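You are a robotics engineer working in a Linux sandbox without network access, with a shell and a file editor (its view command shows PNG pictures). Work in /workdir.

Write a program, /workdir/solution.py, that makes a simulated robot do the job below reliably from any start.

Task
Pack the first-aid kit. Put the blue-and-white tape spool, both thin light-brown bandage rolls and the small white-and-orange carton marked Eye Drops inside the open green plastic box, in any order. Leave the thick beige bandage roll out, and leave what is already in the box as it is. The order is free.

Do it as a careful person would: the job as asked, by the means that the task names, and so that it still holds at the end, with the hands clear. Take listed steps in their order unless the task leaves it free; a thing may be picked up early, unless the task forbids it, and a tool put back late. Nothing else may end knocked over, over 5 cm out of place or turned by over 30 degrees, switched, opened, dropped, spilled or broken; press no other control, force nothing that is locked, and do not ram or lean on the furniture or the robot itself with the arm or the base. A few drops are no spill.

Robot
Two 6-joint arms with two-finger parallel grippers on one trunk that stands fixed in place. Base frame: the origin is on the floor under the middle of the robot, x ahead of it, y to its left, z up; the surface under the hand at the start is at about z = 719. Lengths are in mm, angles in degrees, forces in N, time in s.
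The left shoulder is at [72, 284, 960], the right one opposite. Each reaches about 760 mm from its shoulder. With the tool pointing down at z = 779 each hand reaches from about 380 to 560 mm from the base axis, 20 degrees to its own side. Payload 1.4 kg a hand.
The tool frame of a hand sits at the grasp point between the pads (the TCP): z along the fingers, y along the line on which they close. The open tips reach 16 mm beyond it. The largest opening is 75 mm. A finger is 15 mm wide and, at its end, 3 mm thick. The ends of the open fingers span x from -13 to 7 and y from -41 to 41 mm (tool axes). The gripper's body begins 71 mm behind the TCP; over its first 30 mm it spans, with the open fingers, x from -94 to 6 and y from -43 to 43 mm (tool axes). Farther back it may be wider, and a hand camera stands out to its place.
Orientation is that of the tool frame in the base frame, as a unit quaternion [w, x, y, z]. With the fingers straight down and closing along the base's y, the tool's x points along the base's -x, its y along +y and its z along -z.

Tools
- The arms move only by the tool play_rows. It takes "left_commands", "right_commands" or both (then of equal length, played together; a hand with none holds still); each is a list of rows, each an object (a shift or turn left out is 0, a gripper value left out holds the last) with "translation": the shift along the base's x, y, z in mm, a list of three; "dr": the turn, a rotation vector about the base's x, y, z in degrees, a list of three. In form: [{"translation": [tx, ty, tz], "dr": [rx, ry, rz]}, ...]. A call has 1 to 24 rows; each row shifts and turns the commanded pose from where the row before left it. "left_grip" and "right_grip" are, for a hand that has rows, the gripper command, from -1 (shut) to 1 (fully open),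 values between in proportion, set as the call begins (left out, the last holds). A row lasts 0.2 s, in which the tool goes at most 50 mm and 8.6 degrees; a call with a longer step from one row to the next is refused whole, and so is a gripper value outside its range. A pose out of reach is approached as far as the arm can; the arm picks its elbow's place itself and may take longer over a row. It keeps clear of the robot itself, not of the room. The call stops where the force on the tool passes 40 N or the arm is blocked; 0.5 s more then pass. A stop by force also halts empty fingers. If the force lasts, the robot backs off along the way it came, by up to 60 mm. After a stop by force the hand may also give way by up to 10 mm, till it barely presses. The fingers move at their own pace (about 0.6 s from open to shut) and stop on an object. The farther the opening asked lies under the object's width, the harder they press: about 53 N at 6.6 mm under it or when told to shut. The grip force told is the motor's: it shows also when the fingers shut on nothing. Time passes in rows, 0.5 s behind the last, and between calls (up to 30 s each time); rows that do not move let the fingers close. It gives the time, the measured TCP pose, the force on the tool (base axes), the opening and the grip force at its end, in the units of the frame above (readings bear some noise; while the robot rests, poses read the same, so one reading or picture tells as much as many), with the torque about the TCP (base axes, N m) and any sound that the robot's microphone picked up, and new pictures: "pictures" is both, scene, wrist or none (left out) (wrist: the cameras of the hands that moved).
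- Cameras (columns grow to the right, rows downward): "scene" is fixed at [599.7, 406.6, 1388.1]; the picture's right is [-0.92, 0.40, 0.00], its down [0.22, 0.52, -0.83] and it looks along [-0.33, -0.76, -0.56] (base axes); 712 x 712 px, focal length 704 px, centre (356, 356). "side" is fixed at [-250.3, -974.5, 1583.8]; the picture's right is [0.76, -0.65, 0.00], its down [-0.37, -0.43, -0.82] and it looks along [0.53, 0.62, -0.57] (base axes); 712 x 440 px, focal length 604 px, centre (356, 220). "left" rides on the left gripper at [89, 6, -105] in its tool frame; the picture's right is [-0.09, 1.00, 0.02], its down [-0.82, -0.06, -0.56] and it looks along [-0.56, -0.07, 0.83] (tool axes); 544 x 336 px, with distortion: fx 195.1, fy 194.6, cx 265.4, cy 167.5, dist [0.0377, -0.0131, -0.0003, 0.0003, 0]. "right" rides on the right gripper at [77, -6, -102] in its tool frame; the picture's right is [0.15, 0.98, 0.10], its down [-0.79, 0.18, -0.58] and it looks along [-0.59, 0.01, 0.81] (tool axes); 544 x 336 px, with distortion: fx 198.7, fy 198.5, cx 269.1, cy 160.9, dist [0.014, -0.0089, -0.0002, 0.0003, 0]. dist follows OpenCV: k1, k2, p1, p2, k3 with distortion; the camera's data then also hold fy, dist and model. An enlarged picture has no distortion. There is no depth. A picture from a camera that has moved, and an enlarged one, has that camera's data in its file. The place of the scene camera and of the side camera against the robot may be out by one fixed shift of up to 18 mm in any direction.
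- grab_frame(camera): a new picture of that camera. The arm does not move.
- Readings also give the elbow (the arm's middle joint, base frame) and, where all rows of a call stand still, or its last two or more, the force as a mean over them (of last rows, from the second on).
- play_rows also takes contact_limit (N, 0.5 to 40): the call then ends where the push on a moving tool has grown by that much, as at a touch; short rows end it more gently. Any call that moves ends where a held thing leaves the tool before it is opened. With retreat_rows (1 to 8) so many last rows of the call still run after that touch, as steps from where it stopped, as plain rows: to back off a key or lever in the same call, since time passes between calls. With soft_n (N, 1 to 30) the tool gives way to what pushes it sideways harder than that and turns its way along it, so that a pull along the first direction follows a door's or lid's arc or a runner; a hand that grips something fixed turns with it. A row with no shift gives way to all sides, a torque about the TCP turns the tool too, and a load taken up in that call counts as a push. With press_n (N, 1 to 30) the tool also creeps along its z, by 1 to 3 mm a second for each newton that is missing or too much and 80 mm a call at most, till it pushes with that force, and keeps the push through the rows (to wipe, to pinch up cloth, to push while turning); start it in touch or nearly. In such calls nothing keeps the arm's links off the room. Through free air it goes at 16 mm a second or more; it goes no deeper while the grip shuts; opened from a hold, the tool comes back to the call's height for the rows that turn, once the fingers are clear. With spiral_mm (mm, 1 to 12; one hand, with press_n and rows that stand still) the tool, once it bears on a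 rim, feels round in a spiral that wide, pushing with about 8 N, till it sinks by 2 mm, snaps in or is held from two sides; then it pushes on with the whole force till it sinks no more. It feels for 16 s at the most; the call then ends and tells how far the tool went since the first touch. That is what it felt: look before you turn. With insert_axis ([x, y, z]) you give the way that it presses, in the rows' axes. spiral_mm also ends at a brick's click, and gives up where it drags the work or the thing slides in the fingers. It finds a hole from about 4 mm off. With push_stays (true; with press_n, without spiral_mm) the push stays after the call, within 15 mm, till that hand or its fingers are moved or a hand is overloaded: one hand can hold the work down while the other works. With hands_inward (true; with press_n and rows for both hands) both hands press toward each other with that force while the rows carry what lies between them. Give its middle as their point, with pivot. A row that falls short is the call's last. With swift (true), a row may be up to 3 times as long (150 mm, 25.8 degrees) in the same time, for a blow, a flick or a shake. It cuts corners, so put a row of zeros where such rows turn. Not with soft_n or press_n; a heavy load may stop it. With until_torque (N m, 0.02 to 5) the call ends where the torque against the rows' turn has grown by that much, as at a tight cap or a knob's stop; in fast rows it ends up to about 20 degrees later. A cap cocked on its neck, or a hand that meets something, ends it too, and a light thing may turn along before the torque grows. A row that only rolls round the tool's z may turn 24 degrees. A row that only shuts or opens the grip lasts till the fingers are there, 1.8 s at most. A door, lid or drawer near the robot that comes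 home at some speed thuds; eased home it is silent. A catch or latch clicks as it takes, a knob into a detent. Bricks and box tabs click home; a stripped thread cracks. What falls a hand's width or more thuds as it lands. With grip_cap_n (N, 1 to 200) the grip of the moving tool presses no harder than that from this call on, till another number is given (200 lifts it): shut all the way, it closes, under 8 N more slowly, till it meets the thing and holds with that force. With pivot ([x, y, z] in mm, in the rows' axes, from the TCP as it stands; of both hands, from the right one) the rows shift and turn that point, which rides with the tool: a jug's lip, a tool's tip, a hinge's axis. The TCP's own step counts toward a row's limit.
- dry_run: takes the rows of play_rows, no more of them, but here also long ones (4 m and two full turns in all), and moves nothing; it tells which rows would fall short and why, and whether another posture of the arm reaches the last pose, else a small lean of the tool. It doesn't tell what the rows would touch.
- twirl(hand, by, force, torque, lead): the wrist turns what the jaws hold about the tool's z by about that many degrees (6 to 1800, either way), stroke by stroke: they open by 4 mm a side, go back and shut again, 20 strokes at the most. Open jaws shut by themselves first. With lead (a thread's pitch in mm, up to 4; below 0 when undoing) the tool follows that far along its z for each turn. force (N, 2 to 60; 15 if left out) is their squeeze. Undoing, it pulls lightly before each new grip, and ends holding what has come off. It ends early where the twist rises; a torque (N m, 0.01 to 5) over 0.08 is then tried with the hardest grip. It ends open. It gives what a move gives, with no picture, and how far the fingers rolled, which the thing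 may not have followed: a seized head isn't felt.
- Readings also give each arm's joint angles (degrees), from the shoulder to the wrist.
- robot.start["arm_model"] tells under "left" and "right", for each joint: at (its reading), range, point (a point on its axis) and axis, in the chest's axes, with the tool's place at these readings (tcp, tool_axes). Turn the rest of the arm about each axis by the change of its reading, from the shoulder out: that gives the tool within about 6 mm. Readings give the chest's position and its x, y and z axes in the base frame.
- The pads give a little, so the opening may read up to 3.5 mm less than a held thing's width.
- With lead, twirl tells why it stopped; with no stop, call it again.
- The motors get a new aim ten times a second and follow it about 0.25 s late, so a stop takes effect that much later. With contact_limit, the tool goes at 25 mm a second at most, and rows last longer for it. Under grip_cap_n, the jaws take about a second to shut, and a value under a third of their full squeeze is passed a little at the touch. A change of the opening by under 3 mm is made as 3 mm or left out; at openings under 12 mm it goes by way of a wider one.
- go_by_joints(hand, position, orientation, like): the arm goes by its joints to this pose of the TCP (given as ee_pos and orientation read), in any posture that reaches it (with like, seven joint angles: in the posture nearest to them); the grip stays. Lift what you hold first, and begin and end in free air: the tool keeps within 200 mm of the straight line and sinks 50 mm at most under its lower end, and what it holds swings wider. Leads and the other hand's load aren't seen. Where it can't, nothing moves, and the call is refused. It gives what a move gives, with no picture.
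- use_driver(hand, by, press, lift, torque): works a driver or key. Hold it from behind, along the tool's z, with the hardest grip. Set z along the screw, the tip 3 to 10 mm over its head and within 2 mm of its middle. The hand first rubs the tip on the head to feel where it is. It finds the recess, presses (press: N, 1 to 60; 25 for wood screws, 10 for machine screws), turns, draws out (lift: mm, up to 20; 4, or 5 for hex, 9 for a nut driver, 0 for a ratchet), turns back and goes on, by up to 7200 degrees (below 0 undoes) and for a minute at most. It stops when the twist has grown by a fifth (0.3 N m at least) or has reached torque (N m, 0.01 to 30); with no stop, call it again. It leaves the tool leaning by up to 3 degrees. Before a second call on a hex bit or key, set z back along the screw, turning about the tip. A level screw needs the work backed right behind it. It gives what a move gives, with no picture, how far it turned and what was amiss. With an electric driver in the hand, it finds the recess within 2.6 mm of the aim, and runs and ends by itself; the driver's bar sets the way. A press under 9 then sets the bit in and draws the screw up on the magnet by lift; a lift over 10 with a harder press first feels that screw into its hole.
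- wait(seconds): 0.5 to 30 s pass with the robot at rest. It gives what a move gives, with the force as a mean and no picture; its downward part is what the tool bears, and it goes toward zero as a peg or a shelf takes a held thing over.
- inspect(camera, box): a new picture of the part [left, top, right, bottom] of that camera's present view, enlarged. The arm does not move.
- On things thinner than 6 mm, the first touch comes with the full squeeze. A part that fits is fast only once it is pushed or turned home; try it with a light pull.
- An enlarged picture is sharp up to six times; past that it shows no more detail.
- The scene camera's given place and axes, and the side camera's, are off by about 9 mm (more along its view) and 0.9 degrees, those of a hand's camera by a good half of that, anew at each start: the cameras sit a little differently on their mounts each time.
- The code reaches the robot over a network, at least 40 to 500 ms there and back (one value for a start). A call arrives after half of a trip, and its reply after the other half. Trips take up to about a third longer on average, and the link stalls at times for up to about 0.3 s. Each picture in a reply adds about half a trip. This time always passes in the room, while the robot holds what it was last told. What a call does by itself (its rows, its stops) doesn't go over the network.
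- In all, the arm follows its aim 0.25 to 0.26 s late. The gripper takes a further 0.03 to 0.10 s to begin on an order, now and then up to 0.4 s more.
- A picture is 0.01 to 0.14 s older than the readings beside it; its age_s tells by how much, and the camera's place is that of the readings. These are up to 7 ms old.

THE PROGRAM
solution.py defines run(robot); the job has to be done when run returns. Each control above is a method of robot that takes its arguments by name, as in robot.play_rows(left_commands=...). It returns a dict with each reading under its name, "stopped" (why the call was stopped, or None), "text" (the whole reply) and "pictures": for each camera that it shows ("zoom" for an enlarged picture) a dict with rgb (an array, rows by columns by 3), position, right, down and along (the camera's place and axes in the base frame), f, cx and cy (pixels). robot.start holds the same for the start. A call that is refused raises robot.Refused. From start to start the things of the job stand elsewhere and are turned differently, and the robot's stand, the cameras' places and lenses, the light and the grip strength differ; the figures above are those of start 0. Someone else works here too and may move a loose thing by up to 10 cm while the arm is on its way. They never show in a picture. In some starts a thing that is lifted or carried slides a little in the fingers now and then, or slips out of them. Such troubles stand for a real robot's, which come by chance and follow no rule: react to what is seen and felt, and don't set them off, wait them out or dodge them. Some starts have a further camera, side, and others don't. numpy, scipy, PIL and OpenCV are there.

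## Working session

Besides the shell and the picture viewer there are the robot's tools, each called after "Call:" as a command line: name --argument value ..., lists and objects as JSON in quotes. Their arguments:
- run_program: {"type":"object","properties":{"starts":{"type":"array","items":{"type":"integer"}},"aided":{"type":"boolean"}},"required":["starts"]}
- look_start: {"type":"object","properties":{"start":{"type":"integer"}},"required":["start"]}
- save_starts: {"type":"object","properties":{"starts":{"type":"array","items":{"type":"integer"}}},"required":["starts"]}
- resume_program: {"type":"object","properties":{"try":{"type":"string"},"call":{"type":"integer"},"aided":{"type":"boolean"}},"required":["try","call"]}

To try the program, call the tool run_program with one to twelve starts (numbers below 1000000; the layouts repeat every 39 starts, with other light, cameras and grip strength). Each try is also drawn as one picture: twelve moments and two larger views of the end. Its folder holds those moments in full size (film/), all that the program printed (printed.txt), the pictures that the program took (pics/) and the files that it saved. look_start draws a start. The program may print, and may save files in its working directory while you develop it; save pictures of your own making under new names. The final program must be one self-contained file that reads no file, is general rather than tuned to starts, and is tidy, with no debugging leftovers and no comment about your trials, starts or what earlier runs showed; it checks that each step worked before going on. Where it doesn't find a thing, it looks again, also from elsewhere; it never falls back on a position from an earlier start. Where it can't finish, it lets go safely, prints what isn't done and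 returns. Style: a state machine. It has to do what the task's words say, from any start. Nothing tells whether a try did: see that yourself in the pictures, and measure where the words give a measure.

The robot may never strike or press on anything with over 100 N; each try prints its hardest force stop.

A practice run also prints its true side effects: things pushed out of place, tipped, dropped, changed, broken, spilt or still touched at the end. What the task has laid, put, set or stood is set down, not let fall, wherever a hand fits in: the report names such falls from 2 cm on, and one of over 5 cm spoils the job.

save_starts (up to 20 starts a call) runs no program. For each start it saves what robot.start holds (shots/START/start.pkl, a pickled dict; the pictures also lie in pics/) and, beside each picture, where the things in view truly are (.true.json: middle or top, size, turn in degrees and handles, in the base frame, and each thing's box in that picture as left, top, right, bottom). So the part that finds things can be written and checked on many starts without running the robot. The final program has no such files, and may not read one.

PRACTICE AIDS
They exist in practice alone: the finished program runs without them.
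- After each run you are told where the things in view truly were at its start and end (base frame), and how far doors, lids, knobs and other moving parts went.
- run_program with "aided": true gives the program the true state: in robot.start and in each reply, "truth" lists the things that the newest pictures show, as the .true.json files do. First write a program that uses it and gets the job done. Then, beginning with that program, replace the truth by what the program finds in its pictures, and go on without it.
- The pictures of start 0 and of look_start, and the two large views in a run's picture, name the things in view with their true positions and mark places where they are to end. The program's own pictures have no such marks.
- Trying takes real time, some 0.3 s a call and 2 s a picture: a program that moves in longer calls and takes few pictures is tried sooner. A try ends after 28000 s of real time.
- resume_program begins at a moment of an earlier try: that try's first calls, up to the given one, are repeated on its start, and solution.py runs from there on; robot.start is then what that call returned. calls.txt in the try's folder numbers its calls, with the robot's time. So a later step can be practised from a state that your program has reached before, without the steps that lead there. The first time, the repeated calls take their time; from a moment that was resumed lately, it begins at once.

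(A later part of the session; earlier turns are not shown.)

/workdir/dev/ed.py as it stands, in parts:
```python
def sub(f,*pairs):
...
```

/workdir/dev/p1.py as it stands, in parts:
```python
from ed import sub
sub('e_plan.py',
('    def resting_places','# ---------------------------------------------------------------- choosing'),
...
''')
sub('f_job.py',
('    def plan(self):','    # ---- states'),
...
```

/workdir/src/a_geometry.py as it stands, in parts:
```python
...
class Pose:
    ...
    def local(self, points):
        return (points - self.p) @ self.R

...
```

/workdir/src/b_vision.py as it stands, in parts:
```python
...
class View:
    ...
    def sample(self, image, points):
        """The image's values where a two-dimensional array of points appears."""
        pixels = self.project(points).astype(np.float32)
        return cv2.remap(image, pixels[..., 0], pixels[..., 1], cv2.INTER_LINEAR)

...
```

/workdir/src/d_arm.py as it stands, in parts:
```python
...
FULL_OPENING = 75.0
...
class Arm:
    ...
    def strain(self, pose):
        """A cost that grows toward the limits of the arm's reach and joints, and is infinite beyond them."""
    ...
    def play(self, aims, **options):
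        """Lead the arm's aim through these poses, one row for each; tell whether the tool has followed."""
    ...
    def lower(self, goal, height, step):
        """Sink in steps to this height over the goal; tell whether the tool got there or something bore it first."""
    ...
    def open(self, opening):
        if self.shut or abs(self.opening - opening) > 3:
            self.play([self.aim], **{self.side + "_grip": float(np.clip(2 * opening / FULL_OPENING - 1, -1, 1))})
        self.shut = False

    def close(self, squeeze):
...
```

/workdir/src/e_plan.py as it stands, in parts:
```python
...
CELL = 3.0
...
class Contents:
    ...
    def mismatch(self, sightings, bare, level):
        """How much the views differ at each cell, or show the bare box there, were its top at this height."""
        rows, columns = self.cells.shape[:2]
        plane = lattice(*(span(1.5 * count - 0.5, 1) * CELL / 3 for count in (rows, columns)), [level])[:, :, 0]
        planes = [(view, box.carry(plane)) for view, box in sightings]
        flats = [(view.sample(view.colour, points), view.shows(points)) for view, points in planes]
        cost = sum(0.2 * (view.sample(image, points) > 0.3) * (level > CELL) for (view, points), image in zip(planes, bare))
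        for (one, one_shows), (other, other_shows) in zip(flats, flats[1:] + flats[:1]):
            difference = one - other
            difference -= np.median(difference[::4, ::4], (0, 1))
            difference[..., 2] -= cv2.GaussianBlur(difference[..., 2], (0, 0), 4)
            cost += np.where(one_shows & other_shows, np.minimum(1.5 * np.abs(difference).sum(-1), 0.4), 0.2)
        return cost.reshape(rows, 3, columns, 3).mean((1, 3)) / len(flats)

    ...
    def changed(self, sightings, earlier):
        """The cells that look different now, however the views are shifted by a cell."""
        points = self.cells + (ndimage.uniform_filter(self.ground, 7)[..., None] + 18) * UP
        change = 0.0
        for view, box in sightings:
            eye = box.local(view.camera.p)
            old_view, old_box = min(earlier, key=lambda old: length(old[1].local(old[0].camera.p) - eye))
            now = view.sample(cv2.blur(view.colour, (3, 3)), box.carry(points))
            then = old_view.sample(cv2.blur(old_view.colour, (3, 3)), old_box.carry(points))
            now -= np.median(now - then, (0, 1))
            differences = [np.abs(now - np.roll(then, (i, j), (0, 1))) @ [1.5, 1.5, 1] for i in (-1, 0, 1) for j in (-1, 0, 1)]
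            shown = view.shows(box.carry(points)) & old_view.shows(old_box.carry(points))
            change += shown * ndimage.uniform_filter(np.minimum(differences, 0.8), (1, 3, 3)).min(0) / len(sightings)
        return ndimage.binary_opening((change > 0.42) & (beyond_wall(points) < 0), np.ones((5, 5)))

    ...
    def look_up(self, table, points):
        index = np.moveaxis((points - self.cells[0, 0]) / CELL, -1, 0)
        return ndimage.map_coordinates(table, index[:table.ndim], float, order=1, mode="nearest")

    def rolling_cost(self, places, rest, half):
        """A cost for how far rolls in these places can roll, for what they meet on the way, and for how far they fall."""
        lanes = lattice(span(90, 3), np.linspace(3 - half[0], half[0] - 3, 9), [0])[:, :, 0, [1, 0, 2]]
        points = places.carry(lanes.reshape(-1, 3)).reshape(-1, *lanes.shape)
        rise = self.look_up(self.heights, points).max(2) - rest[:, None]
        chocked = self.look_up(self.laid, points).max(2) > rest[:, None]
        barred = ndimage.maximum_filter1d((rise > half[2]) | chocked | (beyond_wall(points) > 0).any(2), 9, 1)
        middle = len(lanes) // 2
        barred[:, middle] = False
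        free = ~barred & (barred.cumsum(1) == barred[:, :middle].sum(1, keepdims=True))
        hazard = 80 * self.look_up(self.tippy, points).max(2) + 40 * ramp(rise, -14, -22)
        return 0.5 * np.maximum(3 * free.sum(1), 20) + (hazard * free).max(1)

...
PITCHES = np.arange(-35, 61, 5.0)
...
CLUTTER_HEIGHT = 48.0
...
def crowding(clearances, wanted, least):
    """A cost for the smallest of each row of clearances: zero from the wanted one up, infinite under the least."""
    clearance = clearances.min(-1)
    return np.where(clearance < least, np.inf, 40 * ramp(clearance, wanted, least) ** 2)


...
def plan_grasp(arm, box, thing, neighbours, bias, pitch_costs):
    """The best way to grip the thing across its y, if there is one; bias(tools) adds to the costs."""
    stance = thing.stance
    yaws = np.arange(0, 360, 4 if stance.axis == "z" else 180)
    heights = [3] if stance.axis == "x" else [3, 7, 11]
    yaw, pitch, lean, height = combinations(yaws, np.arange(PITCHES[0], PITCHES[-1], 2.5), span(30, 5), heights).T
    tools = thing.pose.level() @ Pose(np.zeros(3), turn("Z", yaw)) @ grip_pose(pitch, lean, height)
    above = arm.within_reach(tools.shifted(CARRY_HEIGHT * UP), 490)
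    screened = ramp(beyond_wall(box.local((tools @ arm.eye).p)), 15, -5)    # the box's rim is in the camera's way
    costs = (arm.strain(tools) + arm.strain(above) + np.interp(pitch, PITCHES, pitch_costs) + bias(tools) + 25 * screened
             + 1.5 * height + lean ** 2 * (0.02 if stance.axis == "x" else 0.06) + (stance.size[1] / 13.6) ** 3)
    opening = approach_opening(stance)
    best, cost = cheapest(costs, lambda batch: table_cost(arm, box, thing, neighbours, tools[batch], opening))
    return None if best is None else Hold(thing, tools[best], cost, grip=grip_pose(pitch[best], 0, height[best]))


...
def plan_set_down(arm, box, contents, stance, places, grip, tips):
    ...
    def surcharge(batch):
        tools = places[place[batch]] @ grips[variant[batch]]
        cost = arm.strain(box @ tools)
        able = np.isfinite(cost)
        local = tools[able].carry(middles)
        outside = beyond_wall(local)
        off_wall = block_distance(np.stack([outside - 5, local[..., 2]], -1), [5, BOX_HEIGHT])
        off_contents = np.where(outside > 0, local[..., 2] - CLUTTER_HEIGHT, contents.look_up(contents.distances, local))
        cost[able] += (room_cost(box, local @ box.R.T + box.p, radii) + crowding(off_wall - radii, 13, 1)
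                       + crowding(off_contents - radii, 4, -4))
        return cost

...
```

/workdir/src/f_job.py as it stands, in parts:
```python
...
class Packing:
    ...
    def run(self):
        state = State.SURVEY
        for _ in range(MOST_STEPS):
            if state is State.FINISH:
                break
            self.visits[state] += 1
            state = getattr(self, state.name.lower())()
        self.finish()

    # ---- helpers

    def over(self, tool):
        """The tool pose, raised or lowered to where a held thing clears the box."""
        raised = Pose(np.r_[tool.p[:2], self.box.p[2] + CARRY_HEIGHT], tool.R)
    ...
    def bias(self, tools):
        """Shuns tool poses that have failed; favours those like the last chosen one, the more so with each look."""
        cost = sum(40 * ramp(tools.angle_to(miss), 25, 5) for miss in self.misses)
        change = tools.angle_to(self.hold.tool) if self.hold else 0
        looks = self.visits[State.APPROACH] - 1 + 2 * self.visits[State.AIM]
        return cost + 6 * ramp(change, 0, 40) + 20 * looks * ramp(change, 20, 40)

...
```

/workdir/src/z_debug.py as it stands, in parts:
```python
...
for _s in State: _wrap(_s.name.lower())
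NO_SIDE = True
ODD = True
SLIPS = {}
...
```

```bash
cd /workdir/dev; python - <<'E'
from ed import sub
sub('e_plan.py',
'''        cost = sum(0.2 * (view.sample(image, points) > 0.3) * (level > CELL) for (view, points), image in zip(planes, bare))
''','''        cost = 0.2 * (level > CELL) * sum(view.sample(image, at) > 0.3 for (view, at), image in zip(planes, bare))
''',
'''            differences = [np.abs(now - np.roll(then, (i, j), (0, 1))) @ [1.5, 1.5, 1] for i in (-1, 0, 1) for j in (-1, 0, 1)]
''','''            differences = [np.abs(now - np.roll(then, (i, j), (0, 1))) @ [1.5, 1.5, 1]
                           for i in (-1, 0, 1) for j in (-1, 0, 1)]
''',
'''"""A cost for how far rolls in these places can roll, for what they meet on the way, and for how far they fall."""''',
'''"""A cost for how far rolls in these places can roll, for what they meet on the way, and for any fall."""''',
'''    costs = (arm.strain(tools) + arm.strain(above) + np.interp(pitch, PITCHES, pitch_costs) + bias(tools) + 25 * screened
             + 1.5 * height + lean ** 2 * (0.02 if stance.axis == "x" else 0.06) + (stance.size[1] / 13.6) ** 3)
''','''    costs = (arm.strain(tools) + arm.strain(above) + np.interp(pitch, PITCHES, pitch_costs) + bias(tools)
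             + 25 * screened + 1.5 * height + lean ** 2 * (0.02 if stance.axis == "x" else 0.06)
             + (stance.size[1] / 13.6) ** 3)
''',
'''        off_contents = np.where(outside > 0, local[..., 2] - CLUTTER_HEIGHT, contents.look_up(contents.distances, local))
''','''        off_things = np.where(outside > 0, local[..., 2] - CLUTTER_HEIGHT, contents.look_up(contents.distances, local))
''','crowding(off_contents - radii','crowding(off_things - radii')
sub('d_arm.py','''        if self.shut or abs(self.opening - opening) > 3:
            self.play([self.aim], **{self.side + "_grip": float(np.clip(2 * opening / FULL_OPENING - 1, -1, 1))})
        self.shut = False
''','''        """Set the fingers to this opening, and once more if they haven't got there."""
        for _ in range(2):
            if self.shut or abs(self.opening - opening) > 3:
                self.play([self.aim], **{self.side + "_grip": float(np.clip(2 * opening / FULL_OPENING - 1, -1, 1))})
            self.shut = False
''')
sub('f_job.py','''            self.visits[state] += 1
            state = getattr(self, state.name.lower())()
''','''            self.visits[state] += 1
            try:
                state = getattr(self, state.name.lower())()
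            except (self.robot.Refused, ValueError, cv2.error) as error:
                self.note(__import__("traceback").format_exc())  #DBG
                print(f"The step {state.name} could not be done: {error}")
                break
''')
sub('z_debug.py','NO_SIDE = True\nODD = True','NO_SIDE = False\nODD = False')
E
bash build.sh debug; grep -h "grip=" ../runs/021*/log.txt | grep -v cap | sed -E 's/.* o=([0-9.]+).*grip=([-0-9.]+).*/\1 \2/' | awk '{d=$1-($2+1)*37.5; if (d>2||d<-2) print $1, ($2+1)*37.5}' | head -20
```

```text
1546 lines
57.4 55.125
```

Call:
run_program --starts '[124,125,126,127,128,129,130,131,132,133,135,136]' --aided true

```text
start 124: the program ran to its end; ended at 578 s after 292 calls; force stops 0; side effects: none; picture: runs/022_start124/film.png
truly, at the start (base frame, mm): tape spool middle [662.0, -241.0, 729.0], turned 42.0 degrees; first-aid box middle [598.0, -379.0, 753.0], turned -132.0 degrees; bandage roll middle [528.0, -142.0, 729.0]; bandage roll middle [479.0, -238.0, 728.0]; eye drop carton middle [313.0, -28.0, 731.0], turned 38.0 degrees; tablet strip middle [449.0, -413.0, 730.0], turned -127.0 degrees; plaster pack middle [441.0, -406.0, 722.0], turned -127.0 degrees; antiseptic bottle middle [538.0, -323.0, 732.0], turned -42.0 degrees; bottle cap middle [567.0, -291.0, 732.0], turned -42.0 degrees; ointment tube middle [491.0, -461.0, 722.0], turned -36.0 degrees; tube cap middle [468.0, -493.0, 727.0], turned -36.0 degrees; medicine spoon middle [541.0, -397.0, 723.0], turned -131.0 degrees; short tablet strip middle [591.0, -295.0, 735.0], turned 47.0 degrees; cut tablet strip middle [581.0, -324.0, 722.0], turned -132.0 degrees; vitamin strip middle [572.0, -374.0, 722.0], turned -131.0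 degrees; tablet strip middle [592.0, -216.0, 719.0], turned -38.0 degrees
truly, at the end (base frame, mm): tape spool middle [628.0, -376.0, 762.0], turned 102.0 degrees; first-aid box middle [597.0, -378.0, 753.0], turned -132.0 degrees; bandage roll middle [621.0, -432.0, 737.0]; bandage roll middle [557.0, -393.0, 734.0]; eye drop carton middle [578.0, -362.0, 756.0], turned -116.0 degrees; tablet strip middle [449.0, -413.0, 730.0], turned -127.0 degrees; plaster pack middle [441.0, -406.0, 722.0], turned -127.0 degrees; antiseptic bottle middle [538.0, -323.0, 732.0], turned -44.0 degrees; bottle cap middle [567.0, -292.0, 732.0], turned -44.0 degrees; ointment tube middle [491.0, -461.0, 722.0], turned -36.0 degrees; tube cap middle [468.0, -493.0, 727.0], turned -36.0 degrees; short tablet strip middle [591.0, -294.0, 735.0], turned 48.0 degrees; cut tablet strip middle [580.0, -323.0, 722.0], turned -132.0 degrees; vitamin strip middle [572.0, -372.0, 722.0], turned -131.0 degrees; crepe bandage middle [536.0, -489.0, 738.0]; tablet strip middle [592.0, -216.0, 719.0], turned -38.0 degrees

start 125: the program ran to its end; ended at 457 s after 229 calls; force stops 0; side effects: none; picture: runs/022_start125/film.png
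truly, at the start (base frame, mm): tape spool middle [708.0, -222.0, 736.0], turned -175.0 degrees; first-aid box middle [649.0, -366.0, 760.0], turned -128.0 degrees; bandage roll middle [562.0, -135.0, 736.0]; bandage roll middle [520.0, -234.0, 735.0]; eye drop carton middle [372.0, -273.0, 738.0], turned -23.0 degrees; plaster pack middle [487.0, -395.0, 729.0], turned -140.0 degrees; tablet strip middle [493.0, -403.0, 737.0], turned -140.0 degrees; antiseptic bottle middle [585.0, -315.0, 739.0], turned -38.0 degrees; tube cap middle [527.0, -489.0, 734.0], turned -32.0 degrees
truly, at the end (base frame, mm): tape spool middle [588.0, -314.0, 764.0], turned 175.0 degrees; first-aid box middle [651.0, -363.0, 760.0], turned -129.0 degrees; bandage roll middle [665.0, -413.0, 743.0]; bandage roll middle [682.0, -353.0, 769.0]; eye drop carton middle [618.0, -360.0, 747.0], turned -36.0 degrees; plaster pack middle [487.0, -395.0, 729.0], turned -140.0 degrees; tablet strip middle [493.0, -403.0, 737.0], turned -140.0 degrees; antiseptic bottle middle [587.0, -310.0, 739.0], turned -38.0 degrees; tube cap middle [527.0, -489.0, 734.0], turned -32.0 degrees; ointment tube middle [548.0, -456.0, 729.0], turned -32.0 degrees

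start 126: the program ran to its end; ended at 417 s after 208 calls; force stops 0; side effects: none; picture: runs/022_start126/film.png
truly, at the start (base frame, mm): tape spool middle [707.0, -238.0, 740.0], turned -178.0 degrees; first-aid box middle [624.0, -364.0, 764.0], turned -133.0 degrees; bandage roll middle [558.0, -126.0, 740.0]; bandage roll middle [507.0, -221.0, 739.0]; eye drop carton middle [430.0, -172.0, 742.0], turned -20.0 degrees; tablet strip middle [468.0, -386.0, 741.0], turned -145.0 degrees; plaster pack middle [463.0, -377.0, 733.0], turned -145.0 degrees; tube cap middle [492.0, -476.0, 738.0], turned -37.0 degrees; ointment tube middle [516.0, -445.0, 733.0], turned -37.0 degrees; antiseptic bottle middle [565.0, -308.0, 743.0], turned -43.0 degrees; crepe bandage middle [560.0, -473.0, 749.0]; medicine spoon middle [566.0, -381.0, 734.0], turned -132.0 degrees; vitamin strip middle [598.0, -359.0, 733.0], turned -132.0 degrees; bottle cap middle [594.0, -276.0, 743.0], turned -43.0 degrees; empty foil wrapper middle [605.0, -389.0, 737.0], its own corners [[586.0, -362.0, 736.0], [572.0, -390.0, 737.0], [624.0, -415.0, 736.0], [638.0, -388.0, 736.0]], 100% lying open; cut tablet strip middle [608.0, -308.0, 733.0], turned -133.0 degrees
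truly, at the end (base frame, mm): tape spool middle [554.0, -308.0, 768.0], turned 152.0 degrees; first-aid box middle [622.0, -364.0, 764.0], turned -132.0 degrees; bandage roll middle [657.0, -423.0, 748.0]; bandage roll middle [661.0, -354.0, 773.0]; eye drop carton middle [598.0, -371.0, 752.0], turned -44.0 degrees; tablet strip middle [468.0, -386.0, 741.0], turned -145.0 degrees; plaster pack middle [463.0, -377.0, 733.0], turned -145.0 degrees; tube cap middle [492.0, -476.0, 738.0], turned -37.0 degrees; ointment tube middle [516.0, -445.0, 733.0], turned -37.0 degrees; antiseptic bottle middle [561.0, -308.0, 743.0], turned -42.0 degrees; medicine spoon middle [565.0, -383.0, 734.0], turned -131.0 degrees; crepe bandage middle [560.0, -473.0, 749.0]; vitamin strip middle [598.0, -360.0, 733.0], turned -131.0 degrees; empty foil wrapper middle [603.0, -390.0, 736.0], its own corners [[584.0, -363.0, 736.0], [570.0, -391.0, 737.0], [622.0, -417.0, 736.0], [636.0, -389.0, 736.0]], 100% lying open; cut tablet strip middle [606.0, -309.0, 733.0], turned -132.0 degrees; short tablet strip middle [615.0, -280.0, 746.0], turned 47.0 degrees

start 127: the program ran to its end; ended at 459 s after 216 calls; force stops 0; side effects: none; picture: runs/022_start127/film.png
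truly, at the start (base frame, mm): tape spool middle [730.0, -244.0, 725.0], turned -123.0 degrees; first-aid box middle [634.0, -376.0, 749.0], turned -132.0 degrees; bandage roll middle [564.0, -139.0, 724.0]; bandage roll middle [515.0, -235.0, 724.0]; eye drop carton middle [318.0, -115.0, 727.0], turned 91.0 degrees; plaster pack middle [478.0, -404.0, 717.0], turned -131.0 degrees; tablet strip middle [486.0, -411.0, 725.0], turned -130.0 degrees; antiseptic bottle middle [574.0, -320.0, 727.0], turned -42.0 degrees; tube cap middle [504.0, -490.0, 723.0], turned -36.0 degrees; ointment tube middle [527.0, -458.0, 718.0], turned -36.0 degrees; bottle cap middle [603.0, -288.0, 727.0], turned -42.0 degrees; left bench drawer middle [224.0, -295.0, 582.0], slid to 0.0 (shut 0.0, open 330.0); medicine spoon middle [577.0, -394.0, 718.0], turned -130.0 degrees; short tablet strip middle [627.0, -292.0, 731.0], turned 48.0 degrees; cut tablet strip middle [617.0, -320.0, 717.0], turned -132.0 degrees
truly, at the end (base frame, mm): tape spool middle [569.0, -314.0, 752.0], turned -150.0 degrees; first-aid box middle [637.0, -373.0, 749.0], turned -133.0 degrees; bandage roll middle [660.0, -361.0, 758.0]; bandage roll middle [665.0, -439.0, 731.0]; eye drop carton middle [608.0, -367.0, 736.0], turned -40.0 degrees; plaster pack middle [478.0, -404.0, 717.0], turned -131.0 degrees; tablet strip middle [486.0, -411.0, 725.0], turned -130.0 degrees; antiseptic bottle middle [576.0, -317.0, 727.0], turned -42.0 degrees; tube cap middle [504.0, -490.0, 723.0], turned -36.0 degrees; ointment tube middle [527.0, -458.0, 718.0], turned -36.0 degrees; bottle cap middle [605.0, -285.0, 727.0], turned -42.0 degrees; medicine spoon middle [581.0, -392.0, 718.0], turned -132.0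 degrees; short tablet strip middle [631.0, -288.0, 731.0], turned 48.0 degrees; cut tablet strip middle [620.0, -319.0, 717.0], turned -133.0 degrees; vitamin strip middle [612.0, -370.0, 718.0], turned -132.0 degrees
truly, parts that move: left bench drawer slides from 0 (shut) to 330 (open) mm: 0 at the start, 0 to 0 on the way, 0 at the end

start 128: the program ran to its end; ended at 454 s after 217 calls; force stops 0; side effects: none; picture: runs/022_start128/film.png
truly, at the start (base frame, mm): tape spool middle [675.0, -277.0, 729.0], turned -8.0 degrees; first-aid box middle [596.0, -405.0, 753.0], turned -132.0 degrees; bandage roll middle [527.0, -168.0, 729.0]; bandage roll middle [477.0, -263.0, 728.0]; eye drop carton middle [304.0, -101.0, 731.0], turned 94.0 degrees; plaster pack middle [436.0, -430.0, 722.0], turned -127.0 degrees; tablet strip middle [444.0, -437.0, 730.0], turned -127.0 degrees; antiseptic bottle middle [536.0, -349.0, 732.0], turned -42.0 degrees; tube cap middle [465.0, -518.0, 727.0], turned -37.0 degrees; ointment tube middle [488.0, -487.0, 722.0], turned -37.0 degrees; bottle cap middle [565.0, -317.0, 732.0], turned -42.0 degrees; medicine spoon middle [538.0, -423.0, 723.0], turned -131.0 degrees
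truly, at the end (base frame, mm): tape spool middle [531.0, -349.0, 757.0], turned -11.0 degrees; first-aid box middle [597.0, -404.0, 753.0], turned -132.0 degrees; bandage roll middle [618.0, -393.0, 762.0]; bandage roll middle [629.0, -469.0, 736.0]; eye drop carton middle [565.0, -399.0, 740.0], turned 151.0 degrees; plaster pack middle [436.0, -430.0, 722.0], turned -127.0 degrees; tablet strip middle [444.0, -437.0, 730.0], turned -127.0 degrees; antiseptic bottle middle [535.0, -348.0, 732.0], turned -41.0 degrees; tube cap middle [465.0, -518.0, 727.0], turned -37.0 degrees; ointment tube middle [488.0, -487.0, 722.0], turned -37.0 degrees; bottle cap middle [563.0, -315.0, 732.0], turned -41.0 degrees; medicine spoon middle [539.0, -423.0, 723.0], turned -131.0 degrees; short tablet strip middle [590.0, -320.0, 735.0], turned 48.0 degrees

start 129: the program ran to its end; ended at 525 s after 214 calls; force stops 0; side effects: none; picture: runs/022_start129/film.png
truly, at the start (base frame, mm): tape spool middle [706.0, -198.0, 736.0], turned 91.0 degrees; first-aid box middle [633.0, -338.0, 760.0], turned -128.0 degrees; bandage roll middle [547.0, -106.0, 736.0]; bandage roll middle [504.0, -205.0, 735.0]; eye drop carton middle [350.0, -26.0, 738.0], turned -61.0 degrees; plaster pack middle [475.0, -372.0, 729.0], turned -131.0 degrees; tablet strip middle [482.0, -379.0, 737.0], turned -131.0 degrees; antiseptic bottle middle [569.0, -286.0, 739.0], turned -38.0 degrees; bottle cap middle [596.0, -253.0, 739.0], turned -38.0 degrees; ointment tube middle [532.0, -427.0, 729.0], turned -32.0 degrees; tube cap middle [511.0, -460.0, 734.0], turned -32.0 degrees; medicine spoon middle [577.0, -360.0, 730.0], turned -127.0 degrees; short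 tablet strip middle [620.0, -254.0, 742.0], turned 51.0 degrees; cut tablet strip middle [612.0, -284.0, 729.0], turned -128.0 degrees; vitamin strip middle [607.0, -334.0, 729.0], turned -127.0 degrees; tablet strip middle [616.0, -176.0, 726.0], turned -34.0 degrees
truly, at the end (base frame, mm): tape spool middle [563.0, -281.0, 763.0], turned 72.0 degrees; first-aid box middle [634.0, -336.0, 760.0], turned -130.0 degrees; bandage roll middle [656.0, -323.0, 769.0]; bandage roll middle [673.0, -397.0, 743.0]; eye drop carton middle [602.0, -329.0, 747.0], turned 141.0 degrees; plaster pack middle [475.0, -372.0, 729.0], turned -131.0 degrees; tablet strip middle [482.0, -379.0, 737.0], turned -131.0 degrees; antiseptic bottle middle [571.0, -284.0, 739.0], turned -39.0 degrees; bottle cap middle [597.0, -250.0, 738.0], turned -39.0 degrees; ointment tube middle [532.0, -427.0, 729.0], turned -32.0 degrees; tube cap middle [511.0, -460.0, 734.0], turned -32.0 degrees; medicine spoon middle [577.0, -358.0, 730.0], turned -128.0 degrees; short tablet strip middle [624.0, -252.0, 742.0], turned 52.0 degrees; cut tablet strip middle [614.0, -283.0, 729.0], turned -129.0 degrees; vitamin strip middle [610.0, -334.0, 729.0], turned -129.0 degrees; tablet strip middle [616.0, -176.0, 726.0], turned -34.0 degrees

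start 130: the program ran to its end; ended at 386 s after 206 calls; force stops 0; side effects: none; picture: runs/022_start130/film.png
truly, at the start (base frame, mm): tape spool middle [706.0, -255.0, 734.0], turned 135.0 degrees; first-aid box middle [640.0, -372.0, 758.0], turned -135.0 degrees; bandage roll middle [581.0, -133.0, 734.0]; bandage roll middle [527.0, -226.0, 733.0]; eye drop carton middle [357.0, -7.0, 736.0], turned 172.0 degrees; plaster pack middle [480.0, -387.0, 727.0], turned -149.0 degrees; tablet strip middle [485.0, -397.0, 735.0], turned -149.0 degrees; antiseptic bottle middle [582.0, -314.0, 737.0], turned -45.0 degrees; tube cap middle [504.0, -480.0, 732.0], turned -39.0 degrees; ointment tube middle [529.0, -450.0, 727.0], turned -39.0 degrees; left bench drawer middle [234.0, -271.0, 592.0], slid to 0.0 (shut 0.0, open 330.0); medicine spoon middle [581.0, -388.0, 728.0], turned -133.0 degrees; short tablet strip middle [637.0, -288.0, 740.0], turned 45.0 degrees; vitamin strip middle [614.0, -366.0, 727.0], turned -134.0 degrees; cut tablet strip middle [625.0, -316.0, 727.0], turned -135.0 degrees; crepe bandage middle [572.0, -480.0, 743.0]
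truly, at the end (base frame, mm): tape spool middle [580.0, -323.0, 762.0], turned 144.0 degrees; first-aid box middle [638.0, -373.0, 758.0], turned -134.0 degrees; bandage roll middle [663.0, -362.0, 767.0]; bandage roll middle [668.0, -439.0, 741.0]; eye drop carton middle [609.0, -362.0, 745.0], turned 134.0 degrees; plaster pack middle [480.0, -387.0, 727.0], turned -149.0 degrees; tablet strip middle [485.0, -397.0, 735.0], turned -149.0 degrees; antiseptic bottle middle [580.0, -315.0, 737.0], turned -44.0 degrees; tube cap middle [504.0, -480.0, 732.0], turned -39.0 degrees; ointment tube middle [529.0, -450.0, 727.0], turned -39.0 degrees; medicine spoon middle [580.0, -390.0, 728.0], turned -133.0 degrees; left bench drawer middle [234.0, -271.0, 592.0], slid to 0.0 (shut 0.0, open 330.0); short tablet strip middle [635.0, -288.0, 740.0], turned 46.0 degrees; cut tablet strip middle [623.0, -317.0, 727.0], turned -134.0 degrees; vitamin strip middle [614.0, -367.0, 727.0], turned -134.0 degrees; crepe bandage middle [572.0, -480.0, 743.0]
truly, parts that move: left bench drawer slides from 0 (shut) to 330 (open) mm: 0 at the start, 0 to 0 on the way, 0 at the end

start 131: the program ran to its end; ended at 400 s after 208 calls; force stops 0; side effects: none; picture: runs/022_start131/film.png
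truly, at the start (base frame, mm): tape spool middle [709.0, -326.0, 731.0], turned 123.0 degrees; first-aid box middle [603.0, -435.0, 755.0], turned -140.0 degrees; bandage roll middle [564.0, -191.0, 731.0]; bandage roll middle [503.0, -280.0, 730.0]; eye drop carton middle [376.0, -104.0, 733.0], turned 44.0 degrees; tablet strip middle [444.0, -447.0, 732.0], turned -146.0 degrees; plaster pack middle [439.0, -438.0, 723.0], turned -146.0 degrees; antiseptic bottle middle [550.0, -372.0, 733.0], turned -49.0 degrees; tube cap middle [458.0, -531.0, 729.0], turned -44.0 degrees; ointment tube middle [486.0, -503.0, 724.0], turned -44.0 degrees; medicine spoon middle [543.0, -446.0, 724.0], turned -138.0 degrees; bottle cap middle [583.0, -344.0, 733.0], turned -49.0 degrees; crepe bandage middle [527.0, -536.0, 740.0]; vitamin strip middle [578.0, -427.0, 724.0], turned -139.0 degrees; short tablet strip middle [607.0, -351.0, 737.0], turned 40.0 degrees; cut tablet strip middle [593.0, -378.0, 724.0], turned -139.0 degrees
truly, at the end (base frame, mm): tape spool middle [544.0, -367.0, 758.0], turned 91.0 degrees; first-aid box middle [604.0, -434.0, 755.0], turned -140.0 degrees; bandage roll middle [634.0, -422.0, 764.0]; bandage roll middle [633.0, -498.0, 737.0]; eye drop carton middle [584.0, -428.0, 742.0], turned -49.0 degrees; tablet strip middle [444.0, -447.0, 732.0], turned -146.0 degrees; plaster pack middle [439.0, -438.0, 723.0], turned -146.0 degrees; antiseptic bottle middle [551.0, -371.0, 733.0], turned -50.0 degrees; tube cap middle [458.0, -531.0, 729.0], turned -44.0 degrees; ointment tube middle [486.0, -503.0, 724.0], turned -44.0 degrees; medicine spoon middle [544.0, -445.0, 724.0], turned -138.0 degrees; bottle cap middle [584.0, -343.0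, 733.0], turned -50.0 degrees; crepe bandage middle [527.0, -536.0, 740.0]; vitamin strip middle [579.0, -426.0, 724.0], turned -139.0 degrees; cut tablet strip middle [595.0, -377.0, 724.0], turned -140.0 degrees; short tablet strip middle [609.0, -350.0, 737.0], turned 40.0 degrees
truly, parts that move: left bench drawer slides from 0 (shut) to 330 (open) mm: 0 at the start, 0 to 0 on the way, 0 at the end

start 132: the program ran to its end; ended at 521 s after 285 calls; force stops 0; side effects: none; picture: runs/022_start132/film.png
truly, at the start (base frame, mm): tape spool middle [741.0, -122.0, 733.0], turned -131.0 degrees; first-aid box middle [659.0, -262.0, 757.0], turned -128.0 degrees; bandage roll middle [572.0, -31.0, 732.0]; bandage roll middle [530.0, -130.0, 731.0]; eye drop carton middle [447.0, -57.0, 735.0], turned 51.0 degrees; tablet strip middle [506.0, -306.0, 733.0], turned -154.0 degrees; plaster pack middle [502.0, -296.0, 725.0], turned -154.0 degrees; antiseptic bottle middle [595.0, -211.0, 735.0], turned -38.0 degrees; tube cap middle [537.0, -385.0, 730.0], turned -32.0 degrees; ointment tube middle [558.0, -352.0, 725.0], turned -32.0 degrees; bottle cap middle [621.0, -177.0, 735.0], turned -38.0 degrees; medicine spoon middle [603.0, -284.0, 726.0], turned -126.0 degrees; vitamin strip middle [633.0, -258.0, 726.0], turned -127.0 degrees; short tablet strip middle [646.0, -178.0, 738.0], turned 52.0 degrees; crepe bandage middle [605.0, -376.0, 741.0]; cut tablet strip middle [638.0, -208.0, 725.0], turned -128.0 degrees
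truly, at the end (base frame, mm): tape spool middle [589.0, -206.0, 760.0], turned 180.0 degrees; first-aid box middle [660.0, -261.0, 757.0], turned -128.0 degrees; bandage roll middle [681.0, -245.0, 765.0]; bandage roll middle [708.0, -316.0, 739.0]; eye drop carton middle [636.0, -263.0, 744.0], turned -39.0 degrees; tablet strip middle [506.0, -306.0, 733.0], turned -154.0 degrees; plaster pack middle [502.0, -296.0, 725.0], turned -154.0 degrees; antiseptic bottle middle [596.0, -210.0, 735.0], turned -38.0 degrees; tube cap middle [537.0, -385.0, 730.0], turned -32.0 degrees; ointment tube middle [558.0, -352.0, 725.0], turned -32.0 degrees; medicine spoon middle [604.0, -284.0, 726.0], turned -126.0 degrees; bottle cap middle [622.0, -176.0, 735.0], turned -38.0 degrees; short tablet strip middle [647.0, -178.0, 738.0], turned 51.0 degrees; crepe bandage middle [605.0, -376.0, 741.0]; cut tablet strip middle [639.0, -207.0, 725.0], turned -128.0 degrees; vitamin strip middle [638.0, -258.0, 726.0], turned -128.0 degrees

start 133: the program ran to its end; ended at 428 s after 210 calls; force stops 0; side effects: none; picture: runs/022_start133/film.png
truly, at the start (base frame, mm): tape spool middle [691.0, -239.0, 727.0], turned 116.0 degrees; first-aid box middle [600.0, -354.0, 751.0], turned -134.0 degrees; bandage roll middle [540.0, -115.0, 726.0]; bandage roll middle [487.0, -208.0, 726.0]; eye drop carton middle [512.0, -51.0, 729.0], turned -76.0 degrees; tablet strip middle [447.0, -376.0, 727.0], turned -131.0 degrees; plaster pack middle [440.0, -369.0, 719.0], turned -132.0 degrees; antiseptic bottle middle [542.0, -296.0, 729.0], turned -44.0 degrees; bottle cap middle [573.0, -266.0, 729.0], turned -44.0 degrees; ointment tube middle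 [490.0, -432.0, 720.0], turned -39.0 degrees; tube cap middle [465.0, -463.0, 725.0], turned -39.0 degrees; medicine spoon middle [542.0, -370.0, 720.0], turned -133.0 degrees; short tablet strip middle [597.0, -270.0, 733.0], turned 45.0 degrees; cut tablet strip middle [586.0, -298.0, 719.0], turned -134.0 degrees; vitamin strip middle [575.0, -348.0, 720.0], turned -134.0 degrees; tablet strip middle [601.0, -192.0, 716.0], turned -41.0 degrees
truly, at the end (base frame, mm): tape spool middle [532.0, -296.0, 755.0], turned 101.0 degrees; first-aid box middle [600.0, -354.0, 751.0], turned -135.0 degrees; bandage roll middle [624.0, -348.0, 759.0]; bandage roll middle [631.0, -420.0, 733.0]; eye drop carton middle [562.0, -348.0, 738.0], turned 143.0 degrees; tablet strip middle [447.0, -376.0, 727.0], turned -131.0 degrees; plaster pack middle [440.0, -369.0, 719.0], turned -132.0 degrees; antiseptic bottle middle [542.0, -294.0, 729.0], turned -43.0 degrees; bottle cap middle [571.0, -263.0, 729.0], turned -43.0 degrees; ointment tube middle [490.0, -432.0, 720.0], turned -39.0 degrees; medicine spoon middle [542.0, -370.0, 720.0], turned -133.0 degrees; tube cap middle [465.0, -463.0, 725.0], turned -39.0 degrees; short tablet strip middle [597.0, -269.0, 733.0], turned 46.0 degrees; cut tablet strip middle [586.0, -298.0, 719.0], turned -134.0 degrees; vitamin strip middle [575.0, -348.0, 720.0], turned -134.0 degrees; tablet strip middle [601.0, -192.0, 716.0], turned -41.0 degrees

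start 135: the program ran to its end; ended at 452 s after 216 calls; force stops 0; side effects: none; picture: runs/022_start135/film.png
truly, at the start (base frame, mm): tape spool middle [705.0, -298.0, 743.0], turned -45.0 degrees; first-aid box middle [617.0, -440.0, 767.0], turned -138.0 degrees; bandage roll middle [570.0, -198.0, 742.0]; bandage roll middle [512.0, -288.0, 742.0]; eye drop carton middle [474.0, -119.0, 745.0], turned -110.0 degrees; plaster pack middle [455.0, -454.0, 735.0], turned -132.0 degrees; tablet strip middle [462.0, -462.0, 743.0], turned -132.0 degrees; tube cap middle [476.0, -541.0, 741.0], turned -42.0 degrees; antiseptic bottle middle [562.0, -379.0, 745.0], turned -48.0 degrees; ointment tube middle [502.0, -512.0, 736.0], turned -42.0 degrees; medicine spoon middle [558.0, -453.0, 736.0], turned -136.0 degrees; bottle cap middle [594.0, -350.0, 745.0], turned -48.0 degrees; crepe bandage middle [544.0, -544.0, 752.0]; vitamin strip middle [592.0, -432.0, 736.0], turned -137.0 degrees; cut tablet strip middle [605.0, -383.0, 735.0], turned -138.0 degrees; short tablet strip middle [618.0, -356.0, 749.0], turned 42.0 degrees
truly, at the end (base frame, mm): tape spool middle [552.0, -372.0, 770.0], turned -70.0 degrees; first-aid box middle [616.0, -436.0, 767.0], turned -138.0 degrees; bandage roll middle [635.0, -415.0, 776.0]; bandage roll middle [652.0, -492.0, 749.0]; eye drop carton middle [596.0, -434.0, 754.0], turned 133.0 degrees; plaster pack middle [455.0, -454.0, 735.0], turned -132.0 degrees; tablet strip middle [462.0, -462.0, 743.0], turned -132.0 degrees; antiseptic bottle middle [561.0, -375.0, 745.0], turned -48.0 degrees; tube cap middle [476.0, -541.0, 741.0], turned -42.0 degrees; ointment tube middle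 [502.0, -512.0, 736.0], turned -42.0 degrees; medicine spoon middle [556.0, -448.0, 736.0], turned -137.0 degrees; bottle cap middle [593.0, -346.0, 745.0], turned -48.0 degrees; crepe bandage middle [544.0, -544.0, 752.0]; vitamin strip middle [591.0, -429.0, 736.0], turned -138.0 degrees; cut tablet strip middle [604.0, -380.0, 735.0], turned -138.0 degrees; short tablet strip middle [618.0, -351.0, 749.0], turned 42.0 degrees

start 136: the program ran to its end; ended at 471 s after 209 calls; force stops 0; side effects: none; picture: runs/022_start136/film.png
truly, at the start (base frame, mm): tape spool middle [650.0, -360.0, 727.0], turned -117.0 degrees; first-aid box middle [577.0, -470.0, 751.0], turned -139.0 degrees; bandage roll middle [535.0, -227.0, 727.0]; bandage roll middle [475.0, -316.0, 726.0]; eye drop carton middle [367.0, -287.0, 729.0], turned -136.0 degrees; tablet strip middle [419.0, -477.0, 728.0], turned -147.0 degrees; plaster pack middle [414.0, -468.0, 719.0], turned -147.0 degrees; tube cap middle [434.0, -568.0, 725.0], turned -43.0 degrees; ointment tube middle [461.0, -540.0, 720.0], turned -43.0 degrees; antiseptic bottle middle [523.0, -408.0, 729.0], turned -49.0 degrees; medicine spoon middle [518.0, -482.0, 720.0], turned -137.0 degrees; crepe bandage middle [502.0, -572.0, 736.0]; vitamin strip middle [552.0, -462.0, 720.0], turned -138.0 degrees; empty foil wrapper middle [556.0, -493.0, 723.0], its own corners [[539.0, -464.0, 723.0], [523.0, -491.0, 723.0], [572.0, -521.0, 722.0], [588.0, -495.0, 722.0]], 100% lying open; cut tablet strip middle [567.0, -413.0, 720.0], turned -139.0 degrees; short tablet strip middle [580.0, -386.0, 733.0], turned 41.0 degrees
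truly, at the end (base frame, mm): tape spool middle [516.0, -415.0, 755.0], turned -104.0 degrees; first-aid box middle [577.0, -476.0, 751.0], turned -139.0 degrees; bandage roll middle [603.0, -468.0, 760.0]; bandage roll middle [600.0, -544.0, 733.0]; eye drop carton middle [542.0, -463.0, 738.0], turned 132.0 degrees; tablet strip middle [419.0, -477.0, 728.0], turned -147.0 degrees; plaster pack middle [414.0, -468.0, 719.0], turned -147.0 degrees; tube cap middle [434.0, -568.0, 725.0], turned -43.0 degrees; ointment tube middle [461.0, -540.0, 720.0], turned -43.0 degrees; antiseptic bottle middle [522.0, -415.0, 729.0], turned -47.0 degrees; medicine spoon middle [519.0, -488.0, 720.0], turned -137.0 degrees; crepe bandage middle [502.0, -572.0, 736.0]; vitamin strip middle [553.0, -468.0, 720.0], turned -138.0 degrees; empty foil wrapper middle [556.0, -498.0, 723.0], its own corners [[539.0, -470.0, 723.0], [524.0, -496.0, 723.0], [573.0, -526.0, 722.0], [589.0, -499.0, 722.0]], 100% lying open; cut tablet strip middle [567.0, -419.0, 720.0], turned -138.0 degrees; short tablet strip middle [580.0, -391.0, 733.0], turned 42.0 degrees
```

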